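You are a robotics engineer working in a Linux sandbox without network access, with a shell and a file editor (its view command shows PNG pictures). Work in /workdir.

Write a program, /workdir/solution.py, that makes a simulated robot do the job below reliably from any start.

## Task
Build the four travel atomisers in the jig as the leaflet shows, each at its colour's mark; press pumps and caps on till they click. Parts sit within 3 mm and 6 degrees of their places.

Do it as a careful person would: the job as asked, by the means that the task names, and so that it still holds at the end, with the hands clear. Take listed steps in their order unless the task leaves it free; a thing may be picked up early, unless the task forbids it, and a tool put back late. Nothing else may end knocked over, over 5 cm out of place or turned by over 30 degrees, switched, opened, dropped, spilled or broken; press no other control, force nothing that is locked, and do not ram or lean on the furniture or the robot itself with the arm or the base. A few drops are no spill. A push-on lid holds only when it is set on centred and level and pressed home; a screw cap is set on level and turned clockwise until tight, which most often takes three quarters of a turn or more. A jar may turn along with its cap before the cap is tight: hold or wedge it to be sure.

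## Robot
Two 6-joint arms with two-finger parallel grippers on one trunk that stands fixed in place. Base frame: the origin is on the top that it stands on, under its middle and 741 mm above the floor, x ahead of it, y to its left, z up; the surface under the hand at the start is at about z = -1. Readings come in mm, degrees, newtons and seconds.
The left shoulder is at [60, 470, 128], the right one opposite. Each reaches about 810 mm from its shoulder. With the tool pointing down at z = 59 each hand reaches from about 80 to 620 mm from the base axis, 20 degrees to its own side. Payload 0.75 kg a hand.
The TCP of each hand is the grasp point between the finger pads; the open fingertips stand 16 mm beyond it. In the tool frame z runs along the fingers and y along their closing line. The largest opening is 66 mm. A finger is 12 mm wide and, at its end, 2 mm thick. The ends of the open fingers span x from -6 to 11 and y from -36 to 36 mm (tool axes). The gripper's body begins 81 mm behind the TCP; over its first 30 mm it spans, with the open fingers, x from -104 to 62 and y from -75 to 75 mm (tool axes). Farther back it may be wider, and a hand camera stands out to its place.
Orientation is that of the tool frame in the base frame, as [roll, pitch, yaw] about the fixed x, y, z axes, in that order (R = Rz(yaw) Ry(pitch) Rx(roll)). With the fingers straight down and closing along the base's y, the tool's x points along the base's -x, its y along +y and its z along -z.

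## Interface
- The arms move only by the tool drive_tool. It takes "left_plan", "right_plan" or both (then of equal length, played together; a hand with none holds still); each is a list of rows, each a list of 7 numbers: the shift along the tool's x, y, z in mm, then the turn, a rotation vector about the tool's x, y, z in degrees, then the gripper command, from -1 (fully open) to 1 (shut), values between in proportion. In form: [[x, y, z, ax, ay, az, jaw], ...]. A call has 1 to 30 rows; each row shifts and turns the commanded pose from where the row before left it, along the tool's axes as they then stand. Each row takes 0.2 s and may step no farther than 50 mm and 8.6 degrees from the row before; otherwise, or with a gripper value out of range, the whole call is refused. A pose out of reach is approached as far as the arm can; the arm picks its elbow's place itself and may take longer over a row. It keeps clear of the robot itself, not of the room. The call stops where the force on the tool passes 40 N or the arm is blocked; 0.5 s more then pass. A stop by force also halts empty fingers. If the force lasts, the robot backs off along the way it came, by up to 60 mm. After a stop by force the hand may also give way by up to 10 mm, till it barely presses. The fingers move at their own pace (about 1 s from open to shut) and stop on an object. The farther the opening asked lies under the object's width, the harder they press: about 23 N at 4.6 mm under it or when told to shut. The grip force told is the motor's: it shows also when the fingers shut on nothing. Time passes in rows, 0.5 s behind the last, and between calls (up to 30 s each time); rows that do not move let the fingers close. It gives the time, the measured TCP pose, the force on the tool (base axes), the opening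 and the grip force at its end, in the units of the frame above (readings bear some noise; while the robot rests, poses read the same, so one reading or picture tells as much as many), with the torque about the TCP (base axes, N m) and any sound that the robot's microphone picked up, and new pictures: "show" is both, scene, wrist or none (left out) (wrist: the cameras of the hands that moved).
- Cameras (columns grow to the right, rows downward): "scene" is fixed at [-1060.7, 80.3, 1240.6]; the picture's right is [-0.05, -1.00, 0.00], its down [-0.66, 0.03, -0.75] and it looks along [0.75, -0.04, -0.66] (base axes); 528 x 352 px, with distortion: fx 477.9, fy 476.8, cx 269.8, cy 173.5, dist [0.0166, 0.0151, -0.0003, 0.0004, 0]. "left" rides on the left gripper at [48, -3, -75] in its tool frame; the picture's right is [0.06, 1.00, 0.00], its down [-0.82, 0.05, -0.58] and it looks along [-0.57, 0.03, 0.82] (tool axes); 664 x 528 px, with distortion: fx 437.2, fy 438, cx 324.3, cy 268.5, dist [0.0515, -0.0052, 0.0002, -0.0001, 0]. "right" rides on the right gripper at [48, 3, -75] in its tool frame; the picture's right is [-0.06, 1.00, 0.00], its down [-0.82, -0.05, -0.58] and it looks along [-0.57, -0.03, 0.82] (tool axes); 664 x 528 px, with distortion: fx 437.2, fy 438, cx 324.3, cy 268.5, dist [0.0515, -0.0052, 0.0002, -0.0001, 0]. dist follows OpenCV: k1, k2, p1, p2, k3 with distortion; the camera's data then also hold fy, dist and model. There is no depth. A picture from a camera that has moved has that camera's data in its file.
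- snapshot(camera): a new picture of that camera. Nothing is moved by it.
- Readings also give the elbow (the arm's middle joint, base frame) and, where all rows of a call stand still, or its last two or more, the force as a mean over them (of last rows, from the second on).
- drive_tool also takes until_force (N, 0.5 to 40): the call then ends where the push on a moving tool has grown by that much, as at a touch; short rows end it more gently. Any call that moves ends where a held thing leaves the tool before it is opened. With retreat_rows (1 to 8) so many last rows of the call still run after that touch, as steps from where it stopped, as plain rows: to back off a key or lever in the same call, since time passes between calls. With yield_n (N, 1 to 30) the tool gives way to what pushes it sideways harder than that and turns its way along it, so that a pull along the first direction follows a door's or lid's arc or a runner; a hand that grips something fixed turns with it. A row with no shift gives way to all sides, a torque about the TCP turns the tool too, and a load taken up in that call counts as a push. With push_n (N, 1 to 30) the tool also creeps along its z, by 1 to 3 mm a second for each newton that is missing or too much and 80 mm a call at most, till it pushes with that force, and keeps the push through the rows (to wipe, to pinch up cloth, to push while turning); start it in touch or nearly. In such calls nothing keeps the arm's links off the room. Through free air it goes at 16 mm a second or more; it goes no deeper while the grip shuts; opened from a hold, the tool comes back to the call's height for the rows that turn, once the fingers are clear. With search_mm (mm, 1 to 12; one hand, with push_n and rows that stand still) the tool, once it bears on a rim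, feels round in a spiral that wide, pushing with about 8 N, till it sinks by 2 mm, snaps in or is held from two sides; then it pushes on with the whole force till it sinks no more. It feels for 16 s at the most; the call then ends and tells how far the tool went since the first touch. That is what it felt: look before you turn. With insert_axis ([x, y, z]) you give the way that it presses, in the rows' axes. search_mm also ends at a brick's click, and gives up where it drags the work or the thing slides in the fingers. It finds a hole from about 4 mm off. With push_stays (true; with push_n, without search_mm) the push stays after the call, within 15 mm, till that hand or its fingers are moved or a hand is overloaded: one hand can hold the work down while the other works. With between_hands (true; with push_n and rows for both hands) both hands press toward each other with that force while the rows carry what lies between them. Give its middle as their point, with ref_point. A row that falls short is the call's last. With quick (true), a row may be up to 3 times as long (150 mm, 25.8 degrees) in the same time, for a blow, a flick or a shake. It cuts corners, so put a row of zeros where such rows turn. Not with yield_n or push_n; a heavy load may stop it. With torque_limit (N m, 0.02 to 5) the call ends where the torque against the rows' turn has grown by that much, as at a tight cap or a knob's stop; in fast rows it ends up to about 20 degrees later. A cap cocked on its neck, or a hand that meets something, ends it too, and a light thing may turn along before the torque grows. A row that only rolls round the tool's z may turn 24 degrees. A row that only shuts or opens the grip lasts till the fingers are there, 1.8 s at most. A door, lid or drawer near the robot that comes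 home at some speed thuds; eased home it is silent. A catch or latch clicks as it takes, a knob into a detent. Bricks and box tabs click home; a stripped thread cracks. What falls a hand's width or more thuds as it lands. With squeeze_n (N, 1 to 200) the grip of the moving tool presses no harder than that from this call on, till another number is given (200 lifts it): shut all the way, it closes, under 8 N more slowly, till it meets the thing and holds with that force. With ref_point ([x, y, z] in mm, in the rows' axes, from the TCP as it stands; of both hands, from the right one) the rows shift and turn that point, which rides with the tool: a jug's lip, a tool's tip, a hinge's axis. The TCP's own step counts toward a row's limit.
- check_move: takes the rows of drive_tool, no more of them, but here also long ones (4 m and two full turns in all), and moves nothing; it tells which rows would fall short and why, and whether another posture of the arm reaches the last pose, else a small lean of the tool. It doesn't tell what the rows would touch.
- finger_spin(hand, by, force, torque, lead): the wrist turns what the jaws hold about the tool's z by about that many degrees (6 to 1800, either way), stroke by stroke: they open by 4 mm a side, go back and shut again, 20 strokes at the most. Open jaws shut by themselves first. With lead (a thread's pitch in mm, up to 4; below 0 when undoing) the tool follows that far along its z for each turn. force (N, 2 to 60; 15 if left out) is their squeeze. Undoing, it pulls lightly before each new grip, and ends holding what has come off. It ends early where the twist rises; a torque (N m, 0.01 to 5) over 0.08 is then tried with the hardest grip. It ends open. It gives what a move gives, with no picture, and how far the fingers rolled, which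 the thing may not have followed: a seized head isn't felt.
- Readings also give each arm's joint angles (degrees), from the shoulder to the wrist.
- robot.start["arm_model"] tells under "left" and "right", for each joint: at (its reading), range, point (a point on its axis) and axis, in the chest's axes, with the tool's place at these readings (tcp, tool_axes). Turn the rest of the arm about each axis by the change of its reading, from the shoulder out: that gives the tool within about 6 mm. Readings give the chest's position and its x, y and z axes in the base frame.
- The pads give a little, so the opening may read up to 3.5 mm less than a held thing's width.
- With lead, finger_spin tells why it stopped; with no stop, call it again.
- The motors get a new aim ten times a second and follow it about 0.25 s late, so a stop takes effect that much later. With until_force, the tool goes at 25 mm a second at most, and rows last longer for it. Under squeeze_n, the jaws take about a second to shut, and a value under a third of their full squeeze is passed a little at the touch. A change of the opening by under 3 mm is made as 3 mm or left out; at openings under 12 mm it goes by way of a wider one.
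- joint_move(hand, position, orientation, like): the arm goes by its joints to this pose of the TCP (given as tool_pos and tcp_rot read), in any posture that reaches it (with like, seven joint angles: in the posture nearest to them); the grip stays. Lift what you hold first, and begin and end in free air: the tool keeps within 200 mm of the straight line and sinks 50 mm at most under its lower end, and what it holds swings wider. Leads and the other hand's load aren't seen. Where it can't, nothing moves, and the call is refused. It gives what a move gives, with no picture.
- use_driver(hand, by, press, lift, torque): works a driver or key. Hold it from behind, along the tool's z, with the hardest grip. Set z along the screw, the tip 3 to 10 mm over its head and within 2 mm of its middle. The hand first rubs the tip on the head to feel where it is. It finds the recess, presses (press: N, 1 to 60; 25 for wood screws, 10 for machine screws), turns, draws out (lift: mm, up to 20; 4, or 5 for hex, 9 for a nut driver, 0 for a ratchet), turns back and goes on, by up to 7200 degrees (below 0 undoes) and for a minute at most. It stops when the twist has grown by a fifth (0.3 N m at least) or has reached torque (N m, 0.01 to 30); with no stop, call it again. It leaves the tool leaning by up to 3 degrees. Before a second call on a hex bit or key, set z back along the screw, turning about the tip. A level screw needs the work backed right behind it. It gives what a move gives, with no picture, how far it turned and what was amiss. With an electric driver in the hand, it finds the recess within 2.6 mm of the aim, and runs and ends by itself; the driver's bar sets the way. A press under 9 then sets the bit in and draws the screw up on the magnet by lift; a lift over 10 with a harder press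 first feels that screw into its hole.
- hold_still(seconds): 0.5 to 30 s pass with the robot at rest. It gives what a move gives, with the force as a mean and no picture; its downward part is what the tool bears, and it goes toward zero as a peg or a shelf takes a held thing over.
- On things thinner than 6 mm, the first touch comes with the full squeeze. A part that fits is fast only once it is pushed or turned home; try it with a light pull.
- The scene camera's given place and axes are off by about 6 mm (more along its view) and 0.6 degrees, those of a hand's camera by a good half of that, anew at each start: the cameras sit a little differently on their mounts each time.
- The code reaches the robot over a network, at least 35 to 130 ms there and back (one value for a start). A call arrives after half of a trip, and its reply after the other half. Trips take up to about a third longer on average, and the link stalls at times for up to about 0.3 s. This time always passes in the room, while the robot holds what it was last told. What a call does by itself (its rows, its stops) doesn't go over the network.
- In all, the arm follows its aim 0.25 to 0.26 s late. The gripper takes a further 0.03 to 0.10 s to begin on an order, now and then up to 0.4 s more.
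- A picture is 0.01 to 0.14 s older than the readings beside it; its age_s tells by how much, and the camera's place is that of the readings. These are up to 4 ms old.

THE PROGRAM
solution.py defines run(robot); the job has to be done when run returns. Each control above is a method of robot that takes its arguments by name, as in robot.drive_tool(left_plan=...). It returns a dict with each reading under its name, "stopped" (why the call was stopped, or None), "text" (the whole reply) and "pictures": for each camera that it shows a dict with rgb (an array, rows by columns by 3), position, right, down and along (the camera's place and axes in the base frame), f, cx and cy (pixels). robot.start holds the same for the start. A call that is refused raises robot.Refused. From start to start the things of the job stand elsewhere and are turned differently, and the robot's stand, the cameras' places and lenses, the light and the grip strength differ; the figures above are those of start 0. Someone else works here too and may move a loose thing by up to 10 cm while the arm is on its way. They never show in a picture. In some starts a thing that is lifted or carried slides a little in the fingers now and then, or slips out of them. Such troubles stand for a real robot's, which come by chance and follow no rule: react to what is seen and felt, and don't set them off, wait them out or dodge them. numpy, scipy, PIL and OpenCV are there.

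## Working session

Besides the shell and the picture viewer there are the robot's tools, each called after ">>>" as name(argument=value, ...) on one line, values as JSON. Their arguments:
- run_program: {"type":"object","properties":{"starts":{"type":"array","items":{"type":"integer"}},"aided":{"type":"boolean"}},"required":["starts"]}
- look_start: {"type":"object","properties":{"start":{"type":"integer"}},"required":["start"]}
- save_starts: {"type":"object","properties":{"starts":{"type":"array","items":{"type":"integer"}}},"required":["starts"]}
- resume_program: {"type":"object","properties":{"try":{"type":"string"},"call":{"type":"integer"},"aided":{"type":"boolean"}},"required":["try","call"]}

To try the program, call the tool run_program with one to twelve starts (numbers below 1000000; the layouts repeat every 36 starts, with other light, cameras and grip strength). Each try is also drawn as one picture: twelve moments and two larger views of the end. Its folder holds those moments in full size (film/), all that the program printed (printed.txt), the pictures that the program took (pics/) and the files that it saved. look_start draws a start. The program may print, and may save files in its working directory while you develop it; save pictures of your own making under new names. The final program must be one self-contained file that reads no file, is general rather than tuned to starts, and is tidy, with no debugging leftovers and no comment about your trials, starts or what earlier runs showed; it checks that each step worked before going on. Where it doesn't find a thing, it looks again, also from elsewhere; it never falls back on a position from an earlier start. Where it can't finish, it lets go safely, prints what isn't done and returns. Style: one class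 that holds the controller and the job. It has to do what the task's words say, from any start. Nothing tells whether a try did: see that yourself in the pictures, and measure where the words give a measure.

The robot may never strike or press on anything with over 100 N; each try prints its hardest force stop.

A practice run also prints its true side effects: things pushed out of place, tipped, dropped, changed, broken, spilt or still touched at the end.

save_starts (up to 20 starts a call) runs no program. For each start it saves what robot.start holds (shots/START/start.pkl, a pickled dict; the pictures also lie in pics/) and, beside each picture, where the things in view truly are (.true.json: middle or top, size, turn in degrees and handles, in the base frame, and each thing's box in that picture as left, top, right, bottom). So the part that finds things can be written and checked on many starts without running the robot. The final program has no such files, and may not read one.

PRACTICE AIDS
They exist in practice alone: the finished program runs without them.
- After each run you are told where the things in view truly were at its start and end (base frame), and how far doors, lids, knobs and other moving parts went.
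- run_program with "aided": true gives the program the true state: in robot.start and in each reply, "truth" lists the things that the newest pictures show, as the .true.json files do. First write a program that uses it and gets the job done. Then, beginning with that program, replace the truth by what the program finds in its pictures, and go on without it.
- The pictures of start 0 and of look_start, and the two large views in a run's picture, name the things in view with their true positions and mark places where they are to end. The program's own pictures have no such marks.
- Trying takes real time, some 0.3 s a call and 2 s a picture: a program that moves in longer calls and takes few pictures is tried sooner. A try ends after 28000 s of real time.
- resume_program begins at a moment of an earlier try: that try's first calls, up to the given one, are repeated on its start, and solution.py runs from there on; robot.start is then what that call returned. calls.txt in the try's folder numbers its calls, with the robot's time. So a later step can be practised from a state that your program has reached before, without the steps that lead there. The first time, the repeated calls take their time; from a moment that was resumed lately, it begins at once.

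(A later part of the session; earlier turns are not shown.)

```bash
cd /workdir && sed -n 520,1000p dev/job.py
```

```text
        return solids

    def clearance(self, hand, postures, solids, opening=FULL_OPENING, load=None):
        """The room between the solids and the forearm, hand and load, for each posture."""
        balls = hand_balls(round(opening))
        if load is not None:
            balls = np.vstack([balls] + [[*apply(load.held, [0, 0, height]), radius]
                                         for low, high, radius in SHAPES[load.part.kind].sections
                                         for height in np.linspace(low + radius / 2, high - radius / 2, 4)])
        centres = []
        for joints in postures:
            elbow, tool = arm_frames(hand, self.true_joints(hand, joints))
            centres += [apply(tool, balls[:, :3]), elbow[:3, 3] + np.outer(np.arange(0, 300, 50), elbow[:3, 2])]
        radii = np.append(balls[:, 3], np.full(6, 42))
        return (distance_to(solids, np.vstack(centres)).reshape(len(postures), -1) - radii).min(1)

    def route(self, hand, start, end):
        """Joint waypoints from start to end with the most room round the hand."""
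        floor = self.table + (75 if self.missing() else 0)
        solids = self.obstacles() + [box(shift(z=floor - 50), (2000, 2000, 50))]
        load = self.load[hand]
        opening = max(self.opening(hand), (1 - self.jaw[hand]) * FULL_OPENING / 2)
        ends = np.array([forward(hand, joints)[:3, 3] for joints in (start, end)])
        room_at_ends = self.clearance(hand, [start, end], solids, opening, load)

        def shortfall(waypoints):
            path = np.vstack([np.linspace(a, b, int(np.abs((b - a) / [2, 2, 2, 4, 4, 8]).max()) + 2)
                              for a, b in zip([start] + waypoints, waypoints)])
            places = np.array([forward(hand, joints)[:3, 3] for joints in path])
            wanted = (room_at_ends - 3 + 0.15 * norm(places[:, None, :2] - ends[:, :2], axis=-1)).min(1)
            return (np.minimum(wanted, 25) - self.clearance(hand, path, solids, opening, load)).max()

        def candidates():
            yield [end]
            for first, last in [(40, 0), (0, 40), (40, 40), (90, 0), (0, 90), (90, 90), (140, 140)]:
                yield [raised(hand, start, first)] * (first > 0) + [raised(hand, end, last)] * (last > 0) + [end]
            for _ in range(60):
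                share, radius, height, first, last = self.random.uniform([0, 170, 190, -60, -60], [1, 360, 330, 120, 120])
                between = start + share * (end - start)
                hub = inverse(hand, shift(*shoulder(hand)[:2]) @ turn(z=SIDE[hand] * between[0])
                              @ shift(radius, 0, height) @ turn(y=-10) @ DOWN @ turn(z=SIDE[hand] * between[5]))
                yield [raised(hand, start, first)] * (first > 0) + [hub] + [raised(hand, end, last)] * (last > 0) + [end]

        tried = []
        for waypoints in candidates():
            tried.append((shortfall(waypoints), waypoints))
            if tried[-1][0] <= 0:
                break
        lack, waypoints = min(tried, key=lambda each: each[0])
        if lack > 18:
            raise Setback("the %s arm finds no free way" % hand)
        return waypoints

    def travel(self, hand, joints):
        """Brings the arm to a posture through free air, with the other arm out of the way."""
        if self.active == OTHER[hand]:
            self.park(self.active)
        self.active = hand
        for _ in range(3):
            for waypoint in self.route(hand, self.joints(hand), joints):
                start = self.joints(hand)
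                path = [self.lead(hand, start, start + share * (waypoint - start), 0.8) for share in (0.02, 1)]
                if not self.drive_joints(hand, path):
                    break
            else:
                return
        raise Setback("the %s arm is blocked" % hand)

    def park(self, hand):
        self.travel(hand, PARKED)
        self.active = None

    def loose(self):
        """The parts that no hand holds."""
        return [part for part in self.parts if not any(load and load.part is part for load in self.load.values())]

    def vantages(self, hand, point, distance, lowest):
        """Postures, in random order, from which the hand's camera has the point in clear view."""
        solids = self.obstacles()
        screens = [solid for solid in solids if distance_to([solid], point[None])[0] > 3]
        for _ in range(2500):
            rotation = (turn(z=self.random.uniform(-180, 180)) @ turn(y=self.random.uniform(-40, 30))
                        @ turn(x=self.random.normal() * 10) @ DOWN)
            eye = point - apply(rotation @ turn(y=-18), [0, 0, distance * self.random.uniform(0.9, 1.1)])
            tool = shift(*(eye - apply(rotation, camera_mount(hand)[:3, 3]))) @ rotation
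            joints = self.joints_for(hand, tool)
            if (within_limits(joints) and tool[2, 3] > self.table + lowest
                    and self.clearance(hand, [joints], solids)[0] > 22
                    and not any(hidden_by(solid, eye, point[None], 2)[0] for solid in screens)):
                yield Record(hand=hand, joints=joints, sight=unit(point - eye))

    def look_at(self, point, distance, hands=SIDE, lowest=120, cost=None):
        """Goes to the handiest vantage of a point and takes a picture; None where there is no vantage."""
        point = np.array(point, float)

        def effort(vantage):
            change = np.abs((vantage.joints - self.joints(vantage.hand)) * [1, 1, 1, 0.7, 0.7, 0.5]).max()
            return (change + 60 * (vantage.hand != self.active)) / 100 + (cost(vantage) if cost else 0)

        options = [each for hand in hands for each in islice(self.vantages(hand, point, distance, lowest), 60)]
        if not options:
            return None
        best = min(options, key=effort)
        self.jaw[best.hand] = -1.0
        self.travel(best.hand, best.joints)
        return self.look(best.hand)

    # -------------------------------------------------------------- seeing

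    def look(self, hand):
        """Takes a picture with the hand at rest."""
        self.drive(hand, [self.sent[hand]] * 2, show="wrist")
        return self.make_view(hand, self.reading["pictures"][hand])

    def make_view(self, hand, picture):
        view = Record(hand=hand, joints=self.joints(hand), opening=self.opening(hand),
                      focal=np.array([picture["f"], picture.get("fy", picture["f"])]),
                      centre=np.array([picture["cx"], picture["cy"]]),
                      distortion=np.array(picture.get("dist", np.zeros(5)), float))
        raw = np.asarray(picture["rgb"])
        view.free = self.finger_mask(view, raw.shape[:2])
        if hand not in self.white:
            pixels = raw[view.free > 0][::7].astype(float) + 1
            pixels = pixels[(pixels.max(1) < 250) & (pixels.min(1) > 50)]
            self.white[hand] = np.median(pixels / pixels.mean(1, keepdims=True), 0)
        view.rgb = cv2.transform(raw, np.diag(self.white[hand].min() / self.white[hand]))
        return view

    def finger_mask(self, view, shape):
        """255 where the fingers leave the picture free."""
        mask = np.full(shape, 255, np.uint8)
        calibrated = any(seen.view.hand == view.hand for seen in self.jig_sightings)
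        margin = 1.2 if calibrated else 5.0
        blade = np.vstack([grid([-3 - margin, 8 + margin], [-margin, 2 + margin], [16.5 + margin]),
                           grid([-22 - margin, 24 + margin], [4.5 - margin, 24 + margin], [-48])])
        root = grid([-22 - margin, 25.5 + margin], [4.5 - margin, 26], [-48, -60])
        for side in (-1, 1):
            for corners in (blade, root):
                corners = (corners + [0, view.opening / 2, 0]) * [1, side, 1]
                pixels = self.project(view, apply(inv(self.mount(view.hand)), corners))
                cv2.fillConvexPoly(mask, cv2.convexHull(np.clip(pixels, -9999, 9999).astype(np.int32)), 0)
        mask[:2] = mask[-2:] = mask[:, :2] = mask[:, -2:] = 0
        return mask

    @staticmethod
    def project(view, points):
        """Pixels of points given in the camera's frame."""
        flat = points[..., :2] / np.maximum(points[..., 2:], 1.0)
        square = np.minimum((flat ** 2).sum(-1, keepdims=True), 1.2)
        return flat * (1 + view.distortion[0] * square + view.distortion[1] * square ** 2) * view.focal + view.centre

    def on_plane(self, view, pixels, height):
        """Where the rays of these pixels meet a level plane."""
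        bent = (np.asarray(pixels, float) - view.centre) / view.focal
        flat = bent
        for _ in range(3):
            square = (flat ** 2).sum(-1, keepdims=True)
            flat = bent / (1 + view.distortion[0] * square + view.distortion[1] * square ** 2)
        camera = self.camera(view)
        rays = np.concatenate([flat, np.ones_like(square)], -1) @ camera[:3, :3].T
        return camera[:3, 3] + rays * (height - camera[2, 3]) / np.minimum(rays[..., 2:], -0.05)

    @staticmethod
    def colour_mask(view, colour, saturation=0.3):
        """1 where the picture has the colour, fading to 0."""
        return coloured(cv2.GaussianBlur(view.rgb.astype(np.float32), (0, 0), 0.9), colour, saturation)

    def match_edges(self, view, image, seen_from, points, tangents, reach, signed):
        """Seeks the picture's edge across each model point: its pixel, normal and strength."""
        pixels = self.project(view, apply(seen_from, points))
        along = unit(self.project(view, apply(seen_from, points + 0.1 * tangents)) - pixels)
        normals = np.stack([along[:, 1], -along[:, 0]], -1)
        offsets = np.arange(-reach - 1.5, reach + 1.6, 0.5)
        line = pixels[:, None] + offsets[:, None] * normals[:, None]
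        profile = sample(image, line)
        slope = profile[:, 4:] - profile[:, :-4]
        slope = slope if signed else norm(slope, axis=-1)
        offsets = offsets[3:-3]
        before, peak, after = slope[:, :-2], slope[:, 1:-1], slope[:, 2:]
        merit = np.where((peak >= before) & (peak > after), peak, 0) / (1 + (offsets / reach) ** 2)
        best = np.arange(len(points)), merit.argmax(1)
        bend = np.minimum(before[best] - 2 * peak[best] + after[best], -1e-6)
        found = offsets[best[1]] + np.clip(0.25 * (before[best] - after[best]) / bend, -0.5, 0.5)
        strength = merit[best] * (sample(view.free, line).min(1) == 255)
        return pixels + found[:, None] * normals, normals, strength

    def edge_equations(self, view, seen_from, points, pixels, normals):
        """Misfit of model points across their edges, and its slope by the model's own shift and turn."""
        local = apply(seen_from, points)
        misfit = ((self.project(view, local) - pixels) * normals).sum(1)
        pull = np.column_stack([normals, -(normals * local[:, :2]).sum(1) / local[:, 2]])
        pull = (pull * view.focal[0] / local[:, 2:]) @ seen_from[:3, :3]
        return misfit, np.hstack([pull, np.radians(np.cross(points, pull))])

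    def fit(self, shape, pose, views, pivot, doubt, screens=(), held=False):
        """Fits a shape's pose to pictures; returns it and the share of its outline that agrees.

        doubt bounds the shift and turn along the pivot's axes. With held, poses are in the tool's frame.
        """
        doubt = np.array(doubt, float) + 0.01
        offset = inv(pivot) @ pose
        cameras = [self.mount(view.hand) if held else self.camera(view) for view in views]
        images = [cv2.GaussianBlur(view.rgb.astype(np.float32), (0, 0), 0.8) for view in views]

        def shown(view, camera, change):
            now = pivot @ to_pose(change) @ offset
            points, tangents = outline(shape, (inv(now) @ camera)[:3, 3])
            clear = sample(view.free, self.project(view, apply(inv(camera) @ now, points))) == 255
            for solid in screens:
                clear &= ~hidden_by(solid, camera[:3, 3], apply(now, points), -0.3)
            return apply(offset, points[clear]), tangents[clear] @ offset[:3, :3].T

        def refine(change):
            prior, agreeing = np.diag((2 / doubt) ** 2), []
            for reach in (7, 5, 3, 2, 2):
                matches = []
                for view, camera, image in zip(views, cameras, images):
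                    points, tangents = shown(view, camera, change)
                    if len(points) > 12:
                        seen_from = inv(camera) @ pivot
                        matches.append((view, seen_from, points, *self.match_edges(
                            view, image, seen_from @ to_pose(change), points, tangents, reach, False)))
                if not matches:
                    return pose, 0.0
                for _ in range(2):
                    information, pull, agreeing = prior, prior @ change, []
                    for view, seen_from, points, pixels, across, strength in matches:
                        misfit, slope = self.edge_equations(view, seen_from @ to_pose(change), points, pixels, across)
                        weight = np.clip((strength - 4) / 16, 0, 1) / (1 + (3 * misfit / reach) ** 2)
                        information = information + slope.T * weight @ slope
                        pull = pull + slope.T @ (weight * misfit)
                        agreeing.append((strength > 7) & (np.abs(misfit) < 1.2))
                    change = change - np.linalg.solve(information, pull)
            return pivot @ to_pose(change) @ offset, np.concatenate(agreeing).mean()

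        points, tangents = shown(views[-1], cameras[-1], np.zeros(6))
        starts = self.likely_changes(views[-1], inv(cameras[-1]) @ pivot, points, tangents, doubt)
        return max((refine(change) for change in starts), key=lambda result: result[1])

    def likely_changes(self, view, seen_from, points, tangents, doubt):
        """Tries a grid of shifts and turns of an outline; gives the few that meet the most contrast."""
        if len(points) < 12:
            return [np.zeros(6)]
        points, tangents = points[::len(points) // 90 + 1], tangents[::len(points) // 90 + 1]
        pixels = self.project(view, apply(seen_from, points))
        across = unit(self.project(view, apply(seen_from, points + 0.1 * tangents)) - pixels)[:, ::-1] * [1, -1]
        rate = np.sqrt((self.edge_equations(view, seen_from, points, pixels, across)[1] ** 2).mean(0)) + 1e-6
        step = 2.0
        while np.prod(2 * np.floor(doubt * rate / step) + 1) > 3000:
            step *= 1.15
        changes = grid(*[np.arange(-count, count + 1) for count in np.floor(doubt * rate / step)]) * step / rate
        turns = Rotation.from_rotvec(changes[:, 3:], degrees=True).as_matrix()
        pixels = self.project(view, apply(seen_from, points @ turns.transpose(0, 2, 1) + changes[:, None, :3]))
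        image = cv2.GaussianBlur(view.rgb.astype(np.float32), (0, 0), 1.0)
        contrast = norm(sample(image, pixels + step * across) - sample(image, pixels - step * across), axis=-1)
        scores = np.where(sample(view.free, pixels) == 255, contrast / (contrast + 25), 0.3).mean(1)
        likely = []
        while len(likely) < 3 and scores.max() > 0:
            likely.append(changes[scores.argmax()])
            scores[norm(pixels - pixels[scores.argmax()], axis=-1).mean(1) < 2.5 * step] = 0
        return likely

    # ------------------------------------------------- jig and calibration

    def jig_contrast(self, view, pose, moves):
        """How well the picture shows the jig's edges for each shift of this pose."""
        seen_from = inv(self.camera(view)) @ pose
        points, normals = jig_edges(inv(seen_from)[:3, 3])
        weight = np.where(points[::2, 2] > 0, 1.0, 0.4)
        light = np.log(cv2.GaussianBlur(view.rgb.max(2).astype(np.float32), (0, 0), 1.2) + 10)
        bright, dark = (self.project(view, apply(seen_from, (points + side * normals)[::2] + moves[:, None]))
                        for side in (1.8, -1.8))
        free = np.minimum(sample(view.free, bright), sample(view.free, dark)) == 255
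        return (np.clip(sample(light, bright) - sample(light, dark), -0.3, 0.3) * free) @ weight / (0.3 * weight.sum())

    def spot_jig(self, view):
        """The best guess at the jig in this picture, starting from any of its marks: (score, pose)."""
        best = 0.0, None
        moves = grid([-2, 0, 2], [-2, 0, 2], [0])
        for colour in COLOURS:
            mask = (self.colour_mask(view, colour, 0.18) > 0.5) & (view.free > 0)
            for contour in cv2.findContours(mask.astype(np.uint8), cv2.RETR_EXTERNAL, cv2.CHAIN_APPROX_SIMPLE)[0]:
                if cv2.contourArea(contour) < 60:
                    continue
                for height in self.table + np.array([8, 20, 32]):
                    flat = self.on_plane(view, contour[:, 0], height)[:, :2].astype(np.float32)
                    middle, size, angle = cv2.minAreaRect(flat)
                    if not (24 < max(size) < 38 and 4 < min(size) < 13):
                        continue
                    angle += 90 * (size[0] > size[1])
                    for yaw, y in grid(angle + np.array([-2, 0, 2, 178, 180, 182]), HOLE_Y):
                        pose = shift(*middle, height) @ turn(z=yaw) @ shift(-MARK_X, -y)
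                        scores = self.jig_contrast(view, pose, moves)
                        if scores.max() > best[0]:
                            best = scores.max(), pose @ shift(*moves[scores.argmax()])
        return best

    def read_marks(self, view, seen_from):
        """The colour of the mark at each hole; None where it doesn't show."""
        pixels = self.project(view, apply(seen_from, grid([MARK_X], HOLE_Y, [MARK_Z])[:, None]
                                          + grid([-1.5, 1.5], np.linspace(-12, 12, 7), [0])))
        shares = np.array([(sample(self.colour_mask(view, colour, 0.13), pixels) * (sample(view.free, pixels) == 255)).mean(1)
                           for colour in COLOURS])
        return [COLOURS[share.argmax()] if share.max() > 0.4 else None for share in shares.T]

    def sight_jig(self, view, pose, doubt, screens=()):
        """Measures the jig's pose in a picture, up to doubt mm from where it is expected, and keeps it."""
        if doubt > 3:
            span = np.arange(-doubt, doubt + 1, 2.0)
            moves = grid(span, span, np.linspace(-0.5, 0.5, 5) * doubt)
            pose = pose @ shift(*moves[self.jig_contrast(view, pose, moves).argmax()])
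        start = inv(self.camera(view)) @ pose
        points, normals = jig_edges(inv(start)[:3, 3])
        clear = sample(view.free, self.project(view, apply(start, points))) == 255
        for solid in screens:
            clear &= ~hidden_by(solid, self.camera(view)[:3, 3], apply(pose, points))
        if clear.sum() < 50:
            return False
        points, tangents = points[clear], np.cross(normals[clear], [0, 0, 1])
        light = cv2.GaussianBlur(view.rgb.max(2).astype(np.float32), (0, 0), 0.7)
        prior, change = np.diag(np.array([1, 1, 1, 4, 4, 4]) / doubt) ** 2, np.zeros(6)
        for reach in (8, 6, 4, 3, 2, 2) if doubt > 3 else (5, 3, 2, 2):
            pixels, across, strength = self.match_edges(
                view, light, start @ to_pose(change), points, tangents, reach, True)
            for _ in range(3):
                misfit, slope = self.edge_equations(view, start @ to_pose(change), points, pixels, across)
                weight = (strength > 4) / (1 + (4 * misfit / reach) ** 2)
                information = slope.T * weight @ slope
                change -= np.linalg.solve(information + prior, slope.T @ (weight * misfit) + prior @ change)
        agreeing = (strength > 4) & (np.abs(misfit) < 1)
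        if agreeing.sum() < 45 or agreeing.mean() < 0.55:
            return False
        marks = self.read_marks(view, start @ to_pose(change))
        if not self.marks and set(marks) == set(COLOURS):
            self.marks, self.jig = marks, pose
        if sum(1 if seen == known else -1 for seen, known in zip(marks, self.marks) if seen) <= 0:
            return False
        spread = inv(information + 1e-3 * np.eye(6)) + np.diag([0.2, 0.2, 0.3, 0.1, 0.4, 0.06]) ** 2
        self.jig_sightings.append(Record(view=Record(hand=view.hand, joints=view.joints),
                                         slope=None, seen=start @ to_pose(change), weight=np.linalg.cholesky(inv(spread)).T))
        return True

    def calibrate(self, afresh=False):
        """Fits the jig's place and the arms' joint offsets, give and camera mounts to all sightings."""
        usual = [0.6, 0.8, 0.8, 2, 2, 2, 0.01, 0.05, 0.1, 0.4, 0.4, 0.01, 2.5, 2.5, 3.5, 0.4, 0.4, 0.4]
        usual = np.array([1e3] * 4 + usual * 2)
        columns = {"left": np.arange(4, 22), "right": np.arange(22, 40)}

        def adopt(values):
            self.jig = shift(*values[:3]) @ turn(z=values[3])
            self.table = values[2] - JIG_HEIGHT
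            self.errors = {hand: values[columns[hand]] for hand in SIDE}

        def misfit(seen):
            return seen.weight @ to_vector(inv(self.camera(seen.view) @ seen.seen) @ self.jig)

        values = np.concatenate([self.jig[:3, 3], [bearing(self.jig[:, 0])], self.errors["left"], self.errors["right"]])
        for _ in range(2):
            information, pull = np.diag(usual ** -2.0), values / usual ** 2
            for seen in self.jig_sightings:
                adopt(values)
                seen.misfit = misfit(seen)
                if seen.slope is None or afresh:
                    seen.slope = np.zeros((6, len(values)))
                    for column in [0, 1, 2, 3, *columns[seen.view.hand]]:
                        adopt(values + 0.05 * (np.arange(len(values)) == column))
                        seen.slope[:, column] = (misfit(seen) - seen.misfit) / 0.05
            slopes = np.array([seen.slope for seen in self.jig_sightings])
            misfits = np.array([seen.misfit for seen in self.jig_sightings])
            trust = np.ones(len(slopes))
            for scale in (1000, 300, 100, 40, 40, 40):
                step = np.linalg.solve(information + np.einsum("n,nij,nik->jk", trust, slopes, slopes),
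                                       pull + np.einsum("n,nij,ni->j", trust, slopes, misfits))
                trust = 1 / (1 + ((misfits - slopes @ step) ** 2).sum(1) / scale) ** 2
            values = values - step
        adopt(values)

    def measure_jig(self, view):
        """Adds a picture of the bare jig to the calibration; tells whether it showed the jig well."""
        self.views.append(view)
        if self.jig is None or not self.sight_jig(view, self.jig, 16):
            score, view.jig_guess = self.spot_jig(view)
            if score < 0.2 or not self.sight_jig(view, view.jig_guess, 10):
                return False
        self.calibrate()
        return True

    def find_jig(self, hand):
        """Looks over the middle of the table until this hand's camera has measured the jig."""
        def broadside(vantage):
            return 2 * abs(forward(hand, vantage.joints)[0, 1]) + self.random.uniform(0, 0.3)

        for x, y in grid([240, 150, 340], [30, 170, -120]):
            point = [x, y, self.table] if self.jig is None else apply(self.jig, [0, 0, 6])
            for _ in range(3):
                view = self.look_at(point, 320, [hand], 190, broadside)
                if view is not None and self.measure_jig(view):
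                    return
                if view is None or view.jig_guess is None:
                    break
                point = apply(view.jig_guess, [0, 0, 6])
        raise Setback("the jig is not found")

    def learn_arm(self, hand):
        """Views the jig from all round, which tells the errors of this arm's readings."""
        self.find_jig(hand)
        rolls = np.linspace(-150, 150, 10) * (-1 if self.joints(hand)[5] > 0 else 1)
        for number, roll in enumerate([*rolls, *rolls[::-1]]):
            wanted = np.array([25 * (-1) ** number, 75 + 30 * (-1) ** (number // 2), roll])
            view = self.look_at(apply(self.jig, [0, 20 * self.random.normal(), 6]), 210, [hand], 110,
                                lambda vantage: norm((vantage.joints[3:] - wanted) / [30, 30, 20]))
            if view is not None:
                self.measure_jig(view)
            if number >= 9 and sum(seen.view.hand == hand for seen in self.jig_sightings) > 10:
                break
        self.calibrate(afresh=True)

    # ------------------------------------------------------ finding things

    def pixels_of(self, view, points):
        """The pixels of points in the base frame, and which of them the picture shows."""
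        pixels = self.project(view, apply(inv(self.camera(view)), points))
        return pixels, sample(view.free, pixels) == 255

    def mosaic(self, views, images, height):
        """The mean of the pictures' values over a level plane; what lies in that plane stays sharp."""
        cells = grid(MAP_X, MAP_Y, [self.table + height]).reshape(len(MAP_X), -1, 3)
        total, count = 0.0, 0.3
        for view, image in zip(views, images):
            pixels, shown = self.pixels_of(view, cells)
            total, count = total + shown * sample(image, pixels), count + shown
        return (total / count).astype(np.float32)

    def best_place(self, stencil, yaws, allowed):
        """The pose on the table at which a stencil of (mosaic, points, weight) scores most: (score, pose)."""
        best = -np.inf, None
        for yaw in yaws:
            scores = np.where(allowed, 0.0, -9).reshape(len(MAP_X), -1)
            for mosaic, points, weight in stencil:
                kernel = np.zeros((121, 121), np.float32)
                cells = np.round(apply(turn(z=yaw), points)[:, :2] / MAP_CELL).astype(int) + 60
                np.add.at(kernel, tuple(cells.T), weight / len(points))
                scores = scores + cv2.filter2D(mosaic, -1, kernel, borderType=cv2.BORDER_CONSTANT)
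            if scores.max() > best[0]:
                row, column = np.unravel_index(scores.argmax(), scores.shape)
                best = scores.max(), shift(MAP_X[row], MAP_Y[column], self.table) @ turn(z=yaw)
        return best

    def clearest(self, views, points, count, screens=()):
        """The pictures that show these points best, the very best last."""
        merits = []
        for view in views:
            eye, shown = self.camera(view)[:3, 3], self.pixels_of(view, points)[1]
            for solid in screens if shown.any() else ():
                shown &= ~hidden_by(solid, eye, points, -1)
            merits.append((shown.mean() > 0.25) * shown.mean() ** 2 / norm(points.mean(0) - eye))
        return [views[index] for index in np.argsort(merits)[-count:] if merits[index] > 0]

    def confirm_fixture(self, name, pose, views, least):
        """Keeps a fixture's pose if at least this share of its outline agrees with the pictures."""
        views = self.clearest(views, apply(pose, SHAPES[name].points), 4)
        pose, agreement = self.fit(SHAPES[name], pose, views, pose, [9, 9, 0, 0, 0, 4]) if views else (pose, 0.0)
        if agreement > least:
            self.fixtures[name] = pose
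        return agreement > least

    def find_leaflet(self, views):
        """Seeks the row of dark drawings between blank paper low on the leaning board."""
        def lightness():
            for view in views:
                light = view.rgb.max(2).astype(np.float32) + 5
                yield np.clip(np.log(light / np.median(light[view.free > 0][::9])), -0.6, 0.1)

        stencil = []
        for rise, span, weight in [(22, (-200, 200), 0.6), (57, (-190, 85), -1), (108, (-200, -60), 0.6)]:
            points = apply(LEAFLET_LEAN, grid([0], np.linspace(*span, 40), [rise]))
            stencil.append((self.mosaic(views, lightness(), points[0, 2]), points, weight))
        score, pose = self.best_place(stencil, np.arange(-48, 49, 3), grid(MAP_X, MAP_Y)[:, 0] > self.jig[0, 3] + 40)
        if score > 0.33:
            self.confirm_fixture("leaflet", pose, views, 0.3)
```

```bash
cd /workdir && sed -n 1000,1480p dev/job.py
```

```text
    def find_rack(self, name, views):
        """Seeks a wooden block of the rack's size."""
        half = SHAPES[name].solids[0].half
        wood = self.mosaic(views, (self.colour_mask(view, "gold", 0.24) for view in views), 2 * half[2] - 1)
        cells = grid(MAP_X, MAP_Y, [self.table + 20])
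        allowed = (cells[:, 0] > 40) & (cells[:, 0] < 600) & (np.abs(cells[:, 1]) < 520)
        for other, pose in self.fixtures.items():
            allowed &= distance_to(placed(SHAPES[other].solids, pose), cells) > 20
        stencil = [(wood, rectangle(0, 0, 0, half + margin, 4)[0], weight) for margin, weight in [(-6, 1), (7, -1)]]
        for _ in range(3):
            score, pose = self.best_place(stencil, np.arange(0, 180, 4), allowed)
            if score < 0.3 or self.confirm_fixture(name, pose, views, 0.45):
                return
            allowed &= norm(cells[:, :2] - pose[:2, 3], axis=1) > 25

    def resting(self, kind, x, y, yaw=None):
        """The pose of a part with its middle over this place: upright, or lying with its top toward the yaw."""
        shape = SHAPES[kind]
        if yaw is None:
            return shift(x, y, self.table)
        return shift(x, y, self.table + shape.radius) @ turn(z=yaw) @ turn(y=90) @ shift(z=-shape.length / 2)

    def blob_poses(self, view, part):
        """Poses of the part that would explain the patches of its colour: (mismatch in mm, pose)."""
        low, high, radius = SHAPES[part.kind].sections[0]
        body = np.vstack([radius * ring(16) + [0, 0, height] for height in (low, high)])
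        directions, eye = ring(16)[:, :2], self.camera(view)[:3, 3]
        for saturation in (0.3, 0.66) if part.colour == "gold" else (0.26,):
            mask = ((self.colour_mask(view, part.colour, saturation) > 0.5) & (view.free > 0)).astype(np.uint8)
            mask = cv2.morphologyEx(cv2.medianBlur(mask, 5), cv2.MORPH_CLOSE, np.ones((7, 7)))
            for contour in cv2.findContours(mask, cv2.RETR_EXTERNAL, cv2.CHAIN_APPROX_SIMPLE)[0]:
                if cv2.contourArea(contour) < 300:
                    continue
                extent = (contour[:, 0] @ directions.T).max(0)
                centre = extent @ directions / 8
                options = []
                for yaw in [None, *range(0, 180, 10)]:
                    pose = self.resting(part.kind, 0, 0, yaw)
                    middle = apply(pose, body.mean(0))
                    place = self.on_plane(view, centre, middle[2])
                    pose = shift(*(place - middle)) @ pose
                    scale = norm(place - eye) / view.focal[0]
                    if not 8 < extent.mean() * scale < 45:
                        break
                    gap = (self.pixels_of(view, apply(pose, body))[0] @ directions.T).max(0) - extent
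                    options.append((np.sqrt(gap.var() + 0.4 * gap.mean() ** 2) * scale, pose))
                if len(options) > 1:
                    yield options[0]
                    yield min(options[1:], key=lambda option: option[0])

    def hollowness(self, view, part, pose, screens):
        """Above zero where the picture shows the part's open or closed end as the pose has it, else below."""
        shape, eye = SHAPES[part.kind], self.camera(view)[:3, 3]
        for height, outward, radius in [(0, -1, shape.sections[0][2]), (shape.length, 1, shape.sections[-1][2])]:
            facing = outward * unit(eye - apply(pose, [0, 0, height])) @ pose[:3, 2]
            points = apply(pose, np.array([(radius - inset) * ring(24) for inset in (1.2, 4.5, 8)]) + [0, 0, height])
            pixels, shown = self.pixels_of(view, points)
            if facing > 0.35 and shown.all() and not any(hidden_by(solid, eye, points[0]).any() for solid in screens):
                light = np.log(sample(view.rgb, pixels).max(-1) + 8.0)
                depth = np.median(light[0]) - np.percentile(light[1:], 25)
                is_open = (outward > 0) != (part.kind == "cap")
                return (1 if is_open else -1) * np.clip((depth - 0.25) / 0.15, -1, 1) * min(1, 400 * facing / norm(eye - points[0, 0]))
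        return 0.0

    def settle_on(self, part, pose, views, doubt):
        """Fits a part that rests near this pose to one hand's best pictures of it: (pose, agreement)."""
        shape, screens = SHAPES[part.kind], self.obstacles([part], guesses=False)
        middle = apply(pose, [0, 0, shape.length / 2])
        screens = [solid for solid in screens if distance_to([solid], middle[None])[0] < 200]
        views = self.clearest(views, apply(pose, shape.points[::5]), 3, screens)
        if not views:
            return pose, 0.0
        views = [view for view in views if view.hand == views[-1].hand]
        return self.fit(shape, pose, views, shift(*middle), [doubt, doubt, 2, 0, 0, 12 * lying(pose)], screens)

    def colour_share(self, part, pose, views, screens):
        """How much of the part's body has its colour, over all the pictures that should show it."""
        points = apply(pose, grid([-6, 0, 6], [-6, 0, 6], np.linspace(4, SHAPES[part.kind].sections[0][1] - 4, 5)))
        shares = [0.0]
        for view in self.clearest(views, points, 8, screens):
            pixels, shown = self.pixels_of(view, points)
            for solid in screens:
                shown &= ~hidden_by(solid, self.camera(view)[:3, 3], points)
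            if shown.any():
                shares += [coloured(sample(view.rgb, pixels[None, shown]), part.colour, 0.2).mean()] * 8
        return np.mean(shares)

    def find_coloured(self, part, views):
        """Seeks a shell or a cap on the table."""
        shape, solids = SHAPES[part.kind], self.obstacles([part], guesses=False)
        guesses = [(*each, self.camera(view)[:3, 3]) for view in views for each in self.blob_poses(view, part)]
        tried, best = [], 0.45
        for mismatch, pose, eye in sorted(guesses, key=lambda guess: guess[0]):
            middle = apply(pose, [[0, 0, shape.length / 2]])
            if (mismatch > 3 or len(tried) > 5 or any(norm(middle - other) < 7 for other in tried)
                    or not on_table(middle[0]) or distance_to(solids, middle)[0] < 8
                    or any(hidden_by(solid, eye, middle)[0] for solid in solids)
                    or self.colour_share(part, pose, views, solids) < 0.55):
                continue
            tried.append(middle)
            fits = {kind: max((self.settle_on(Record(kind=kind), pose @ flip, views, 5) for flip in
                               [shift(), shift(z=SHAPES[kind].sections[0][1]) @ turn(x=180)][:1 + lying(pose)]),
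                              key=lambda fit: fit[1]) for kind in ("shell", "cap")}
            pose, agreement = fits[part.kind]
            usual = lying(pose) == (part.kind == "cap")
            merit = agreement - 0.1 * (not usual) - 2 * max(0, max(fit[1] for fit in fits.values()) - agreement - 0.1 * usual)
            if merit > best:
                best, part.pose, part.depth, part.sure = merit, pose, 0, False

    def know_ends(self, part, views):
        """Settles which end of a lying shell or cap is the open one, if the pictures tell."""
        screens = self.obstacles([part], guesses=False)
        evidence = sum(self.hollowness(view, part, part.pose, screens) for view in views)
        if evidence < -0.5:
            part.pose = part.pose @ shift(z=SHAPES[part.kind].length) @ turn(x=180)
        part.sure = part.sure or abs(evidence) > 0.5
        return evidence > -0.5

    def study(self, views):
        """Seeks all that is still missing in these pictures."""
        if "leaflet" not in self.fixtures:
            self.find_leaflet(views)
        for kind in ("pump", "vial"):
            rack = kind + " rack"
            if rack not in self.fixtures:
                self.find_rack(rack, views)
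                for part in self.parts:
                    if rack in self.fixtures and part.kind == kind and part.slot is not None:
                        part.pose = self.fixtures[rack] @ shift(part.slot, 0, RACK_FLOOR[kind])
                        part.depth = SHAPES[rack].length - RACK_FLOOR[kind]
        for part in self.loose():
            if part.pose is None and part.colour:
                self.find_coloured(part, views)

    def missing(self):
        return len(self.fixtures) < 3 or any(part.pose is None for part in self.loose())

    def sweep(self, places, distance):
        """Pictures from above of these places on the table."""
        views = [self.look_at([x, y, self.table], distance, ["left" if y > 0 else "right"], 0.55 * distance,
                              lambda vantage: 1 + vantage.sight[2]) for x, y in places]
        return [view for view in views if view is not None]

    def survey(self):
        """Maps the table: the leaflet, the racks and all the parts."""
        half = np.array([(100, 90), (80, 300), (260, 480), (440, 480), (300, 280), (480, 250), (470, 70), (280, 70)])
        for spread in (0, 45, 70):
            for hand in (self.active or "left", OTHER[self.active or "left"]):
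                self.views += self.sweep(half * [1, -SIDE[hand]] + self.random.uniform(-spread, spread, half.shape), 360)
            self.study(self.views)
            self.views = self.views[-16:]
            if not self.missing():
                break
        self.views = []

    def search(self, part, near):
        """Looks for a part that is not where it was: round that place first, then all over the table."""
        part.pose, views = None, []
        for place in near[:2] + np.vstack([[0, 0], 90 * ring(4)[:, :2], 200 * ring(7)[:, :2]]):
            if on_table(place):
                views += self.sweep([place], 300)
                self.study(views[-4:])
            if part.pose is not None:
                return
        self.survey()

    def inspect(self, part):
        """Looks into the end of a lying part until it is known which way round it lies."""
        for _ in range(3):
            if part.pose is None or part.sure or not lying(part.pose):
                return
            middle = apply(part.pose, [0, 0, SHAPES[part.kind].length / 2])
            view = self.look_at(middle, 200, lowest=90, cost=lambda vantage: self.random.uniform(0, 0.3)
                                + 8 * max(0, 0.65 - abs(vantage.sight @ part.pose[:3, 2])))
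            if view is not None and self.recognise(part, [view], 7):
                self.know_ends(part, [view])
            elif view is not None:
                self.search(part, middle)

    def recognise(self, part, views, doubt):
        """Corrects a part's pose by these pictures; tells whether it is still there."""
        pose, agreement = self.settle_on(part, part.pose, views, doubt)
        there = agreement > 0.45 and (not part.colour or self.colour_share(part, pose, views[-1:], []) > 0.4)
        if there:
            part.pose = pose
        return there

    # ------------------------------------------------------------ planning

    def strain(self, joints):
        """A cost for postures that are stretched, twisted or near a joint's end."""
        room = np.minimum(joints - JOINT_LOW, JOINT_HIGH - joints)
        return (max(0, 68 - joints[2]) / 14) ** 2 + (joints[3] / 70) ** 2 + (joints[5] / 250) ** 2 + max(0, 1 - room.min() / 6)

    def grips(self, part, place, leans=LEANS):
        """The best hold on a part at a place, for each hand and each lean of the fingers from its axis."""
        build, solids, holds = BUILD[part.kind], self.obstacles([part, *place.hosts]), {}
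        solids.append(box(shift(z=self.table - 58), (2000, 2000, 50)))
        flat = lying(place.pose)
        for hand in SIDE:
            for lean in leans:
                if not (abs(lean) > 40 if flat else abs(lean) < 60):
                    continue
                held = inv(shift(z=build.grip) @ turn(y=-lean) @ DOWN @ shift(*-PINCH))
                outward = bearing(place.pose[:3, :3].T @ ([0, 0, -lean] if flat else place.pose[:3, 3] - shoulder(hand)))
                options = []
                for spin in [0] if flat else range(-180, 180, 15):
                    tool = place.pose @ turn(z=outward + spin) @ inv(held)
                    postures = [self.joints_for(hand, tool)]
                    if within_limits(postures[0]):
                        postures += [self.joints_for(hand, shift(z=up) @ tool @ shift(z=-back))
                                     for up, back in [(0, 25), (0, 55), (20, 0), (place.depth + 25, 0)]]
                        if all(within_limits(joints) for joints in postures):
                            options.append((max(self.strain(joints) for joints in postures), tool, postures))
                tilt_cost = ((90 - abs(lean) if flat else lean - 10) / 45) ** 2
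                best = np.inf
                for cost, tool, postures in sorted(options, key=lambda option: option[0]):
                    if cost >= best:
                        break
                    room = self.clearance(hand, postures, solids, build.width + 18).min()
                    cost += (max(0, 13 - room) / 6) ** 2
                    if room > 2 and cost < best:
                        best = cost
                        holds[hand, lean] = Record(hand=hand, lean=lean, tool=tool, held=held, cost=cost + tilt_cost,
                                                   place=place, room=room)
        return holds

    def seat(self, kind, hole):
        """The place of a part in a hole of the jig, before it is pressed home."""
        build, hosts = BUILD[kind], list(self.stacks[hole])
        pose = self.jig @ shift(0, HOLE_Y[hole], build.seat + build.proud - HOLE_DEPTH)
        if hosts:
            pose[:2, 3] += np.clip(0.6 * (hosts[-1].pose[:2, 3] - pose[:2, 3]), -0.8, 0.8)
        return Record(pose=pose, depth=build.depth - build.proud, hosts=hosts, hole=hole)

    def stations(self, part):
        """Places where the part may be put down to be taken anew."""
        if part.kind in RACK_FLOOR:
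            return [self.seat(part.kind, hole) for hole, stack in enumerate(self.stacks) if len(stack) == KINDS.index(part.kind)]
        cells = grid(np.arange(110, 440, 15), np.arange(-420, 421, 15), [self.table + 12])
        room = distance_to(self.obstacles([part]), cells)
        merit = np.where(room > 38, np.minimum(room, 90) - 0.12 * norm(cells - self.jig[:3, 3], axis=1), -np.inf)
        merit += self.random.uniform(0, 8, len(cells))
        poses = []
        for number in range(6):
            if merit.max() > -np.inf:
                x, y, _ = cells[merit.argmax()]
                merit[norm(cells[:, :2] - [x, y], axis=1) < 100] = -np.inf
                inward = bearing(shoulder("left" if y > 0 else "right")[:2] - [x, y])
                poses += [self.resting(part.kind, x, y, yaw) for yaw in
                          [None] + [inward + turned for turned in (-70, 0, 70)] * int(lying(part.pose))]
        return [Record(pose=pose, depth=0, hosts=[], hole=None) for pose in poses]

    def plan(self, part, goal):
        """The first move, as the holds to take and to leave it, on the easiest way to bring a part to the goal."""
        hosts = next((stack[:-1] for stack in self.stacks if stack and stack[-1] is part), [])
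        first = self.grips(part, Record(pose=part.pose, depth=part.depth, hosts=hosts))
        last = self.grips(part, goal, [lean for lean in LEANS if -20 < lean < 35 or not part.colour])

        def link(here, there):
            return min(((here[key].cost + there[key].cost + 2.5, here[key], there[key]) for key in here if key in there),
                       key=lambda move: move[0], default=(np.inf, None, None))

        ways = [link(first, last)]
        if ways[0][0] > 5.5:
            stops = [self.grips(part, place) for place in self.stations(part)]
            onward = [link(stop, last)[0] for stop in stops]
            for _ in range(2):
                onward = [min(rest, *(link(stop, other)[0] + then for other, then in zip(stops, onward)))
                          for stop, rest in zip(stops, onward)]
            ways += [(link(first, stop)[0] + rest, *link(first, stop)[1:]) for stop, rest in zip(stops, onward)]
        cost, take, leave = min(ways, key=lambda way: way[0])
        if cost == np.inf:
            raise Setback("no free hold brings the %s to its place" % part.kind)
        return take, leave

    # ------------------------------------------------------------ handling

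    def holding(self, hand, kind):
        return -4.5 < self.opening(hand) - BUILD[kind].width < 2

    def look_in_hand(self, hand, hosts=()):
        """Measures how the part sits in the fingers."""
        load, view, pivot = self.load[hand], self.look(hand), shift(*PINCH)
        screens = [solid for host in hosts for solid in placed(SHAPES[host.kind].solids, inv(self.tool(hand)) @ host.pose)]
        best = load.held, 0.0
        for swing in (0, -10, 10, -20, 20, -32, 32):
            guess = pivot @ turn(y=swing) @ inv(pivot) @ load.held
            best = max(best, self.fit(SHAPES[load.part.kind], guess, [view], pivot, [4, 1.5, 6, 1.5, 6, 1.5], screens, True),
                       key=lambda fit: fit[1])
            if best[1] > 0.6:
                break
        if best[1] > 0.4:
            load.held = best[0]
        return best[1] > 0.4

    def pick(self, part, hold):
        """Takes the part; tells whether it was still there as planned."""
        hand, build = hold.hand, BUILD[part.kind]
        grasp = inv(part.pose) @ hold.tool
        self.jaw[hand] = 1 - 2 * (build.width + 18) / FULL_OPENING
        self.travel(hand, self.joints_for(hand, hold.tool @ shift(z=-55)))
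        views = []
        for doubt, back in [(8, 22), (3, 4)]:
            views.append(self.look(hand))
            if not self.recognise(part, views, doubt):
                self.glide(hand, shift(z=20) @ hold.tool @ shift(z=-55), 20)
                self.search(part, part.pose[:3, 3])
                return False
            if part.colour and lying(part.pose) and not self.know_ends(part, views):
                return False
            self.glide(hand, part.pose @ grasp @ shift(z=-back) if back > 10 else shift(z=back) @ part.pose @ grasp, 7)
        goal = apply(part.pose @ grasp, PINCH)
        self.align(hand, PINCH, goal, 1.0)
        for extra in (0, 0.7, 1.5):
            if self.sink(hand, PINCH, goal[2] - extra) < 1.2:
                break
        self.set_jaws(hand, 0)
        if not self.holding(hand, part.kind):
            self.let_go(hand, build.width + 18)
            return False
        held = inv(self.tool(hand)) @ part.pose @ grasp @ hold.held
        held[1, 3] = 0
        self.load[hand], part.pose, part.slot = Record(part=part, held=held), None, None
        self.stacks = [[other for other in stack if other is not part] for stack in self.stacks]
        self.glide(hand, shift(z=part.depth + 25) @ self.tool(hand), 7)
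        self.look_in_hand(hand)
        return True

    def let_go(self, hand, opening):
        self.load[hand] = None
        self.drive_joints(hand, [self.neutral(hand, self.joints(hand))])
        self.set_jaws(hand, opening)
        self.glide(hand, self.tool(hand) @ shift(z=-50))

    def carry_to(self, hand, pose, step=7.0):
        self.glide(hand, pose @ inv(self.load[hand].held), step)

    def carried(self, hand):
        return self.tool(hand) @ self.load[hand].held

    def set_down(self, hand, target):
        """Lowers the part until the table bears it."""
        self.carry_to(hand, shift(z=4) @ target)
        for below in (2, 4.5, 7):
            if self.sink(hand, self.load[hand].held[:3, 3], target[2, 3] - below) > 2.2:
                break
        return True

    def enter_leaning(self, hand, mouth):
        """Dips the shell's low edge into its hole, draws it against the wall and rights it going down."""
        foot, solids = self.load[hand].held[:3, 3], self.obstacles()
        starts = {side: mouth @ shift(1.5, 1.8 * side, 6) @ turn(x=10 * side) for side in (-1, 1)}

        def room(side):
            joints = self.joints_for(hand, starts[side] @ inv(self.load[hand].held))
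            return min(15, self.clearance(hand, [joints], solids, 26)[0]) - 3 * self.strain(joints)

        side = max(starts, key=room)
        self.carry_to(hand, starts[side], 5)
        self.align(hand, foot, apply(mouth, [0, 1.8 * side, 0]), 0.8)
        self.sink(hand, foot, mouth[2, 3] - 2)
        joints = self.joints(hand)
        step = self.joint_step(hand, foot, apply(mouth, [0, -2.2 * side, -3.5]))[0]
        self.drive_joints(hand, [self.lead(hand, joints, joints + step)])
        self.carry_to(hand, mouth @ shift(z=-7), 2)

    def enter_straight(self, hand, mouth, height, deep):
        """Centres a point on the part's axis over the mouth and lowers it by so much."""
        point = apply(self.load[hand].held, [0, 0, height])
        self.carry_to(hand, mouth @ shift(z=3 - height), 5)
        self.align(hand, point, mouth[:3, 3], 0.7)
        return self.sink(hand, point, mouth[2, 3] - deep) < deep - 2.5

    def insert(self, hand, place, target):
        """Lowers the part into or on to its seat; tells whether it has got there."""
        kind, mouth = self.load[hand].part.kind, target @ shift(z=place.depth)
        if kind == "shell":
            self.enter_leaning(hand, mouth)
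            self.carry_to(hand, target @ shift(z=4), 3)
        elif kind == "cap":
            if not self.enter_straight(hand, target @ shift(z=24), 0, 7):
                return False
            self.enter_straight(hand, target @ shift(z=6), 0, 7)
        else:
            if not self.enter_straight(hand, mouth, 0, 6):
                return False
            self.carry_to(hand, mouth @ shift(z=-25), 5)
            self.look_in_hand(hand, place.hosts)
            if norm(apply(self.carried(hand), [0, 0, 25])[:2] - mouth[:2, 3]) > 4.5:
                return False
            if kind == "pump":
                self.enter_straight(hand, mouth, 54, 6)
            else:
                self.carry_to(hand, target @ shift(z=3), 5)
        return self.carried(hand)[2, 3] - target[2, 3] < {"shell": 10, "vial": 14, "pump": 4, "cap": 4}[kind]

    def place(self, part, hold):
        """Puts the held part in its place and makes sure that it is there."""
        hand, place, target = hold.hand, hold.place, hold.tool @ hold.held
        hover = shift(z=place.depth + 22) @ target
        self.travel(hand, self.joints_for(hand, hover @ inv(self.load[hand].held)))
        for attempt in range(6):
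            self.look_in_hand(hand)
            aim = shift(*self.random.normal(size=2) * 0.3 * attempt) @ target
            if self.set_down(hand, target) if place.hole is None else self.insert(hand, place, aim):
                break
            self.glide(hand, shift(z=hover[2, 3] - self.carried(hand)[2, 3]) @ self.tool(hand), 7)
        else:
            raise Setback("the %s does not go in" % part.kind)
        self.let_go(hand, BUILD[part.kind].width + 18)
        part.pose, part.depth = target, place.depth
        if not self.recognise(part, [self.look(hand)], 6 if place.hole is None else 2):
            self.search(part, target[:3, 3])
        elif place.hole is not None:
            self.stacks[place.hole].append(part)

    def press(self, part, hole):
        """Presses a pump or cap with the closed fingertips until it clicks; tells whether it did."""
        top, tip = apply(part.pose, [0, 0, SHAPES[part.kind].length]), np.array([PAD_X, 0, FINGERTIP])
        top[2] = self.jig[2, 3] - HOLE_DEPTH + BUILD[part.kind].seat + BUILD[part.kind].proud + SHAPES[part.kind].length
        solids, options = self.obstacles(self.stacks[hole]), []
        for hand in SIDE:
            for spin, lean in grid([0, -45, 45, -90, 90], [0, 10, 20, 30]):
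                tool = shift(*top) @ turn(z=bearing(top - shoulder(hand)) + spin) @ turn(y=-lean) @ DOWN @ shift(*-tip)
                joints = self.joints_for(hand, shift(z=10) @ tool)
                if within_limits(joints):
                    room = self.clearance(hand, [joints], solids, 0)[0]
                    cost = self.strain(joints) + (lean / 25) ** 2 - joints[2] / 60 + (max(0, 20 - room) / 5) ** 2
                    options.append((cost + 0.3 * (hand != self.active), hand, tool))
        _, hand, tool = min(options, key=lambda option: option[0])
        self.travel(hand, self.joints_for(hand, shift(z=30) @ tool))
        self.set_jaws(hand, 0)
        self.glide(hand, shift(z=6) @ tool, 6)
        self.align(hand, tip, top, 0.8)
        self.sink(hand, tip, top[2] - 1)
        joints = self.joints(hand)
        give = -np.degrees(self.slopes(hand, joints, tip)[2]) / 1000 / STIFFNESS
        for force in range(5, 40, 3):
            command = self.lead(hand, joints, joints + [0, 0.2, 0, 0, 0, 0]) + force * give
            if "snap" in self.heard or not self.drive_joints(hand, [command], rest=1):
                break
            if norm(apply(self.tool(hand), tip) - top) > 9:
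                break
        self.drive_joints(hand, [self.neutral(hand, joints)])
        self.glide(hand, shift(z=35) @ tool)
        return "snap" in self.heard

    # ------------------------------------------------------------- the job

    def fill(self, kind, hole):
        """Brings a part of this kind to its seat in a hole and presses it home where that is needed."""
        def free(part):
            return part.kind == kind and part.colour in (None, self.marks[hole]) and not part.done

        part = min(filter(free, self.parts), key=lambda part: np.inf if part.pose is None else abs(part.pose[1, 3]))
        for _ in range(10):
            self.inspect(part)
            if part.pose is None:
                raise Setback("the %s is not found" % kind)
            self.heard = ""
            if not any(part is other for other in self.stacks[hole]):
                take, leave = self.plan(part, self.seat(kind, hole))
                if self.pick(part, take):
                    self.place(part, leave)
            if any(part is other for other in self.stacks[hole]):
                part.done = not BUILD[kind].proud or "snap" in self.heard or self.press(part, hole)
                if part.done:
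                    return
        raise Setback("the %s is not in its place" % kind)

    def prepare(self):
        for hand in SIDE:
            self.synchronise(hand)
            self.park(hand)
        for hand in SIDE:
            self.learn_arm(hand)
        self.survey()
```

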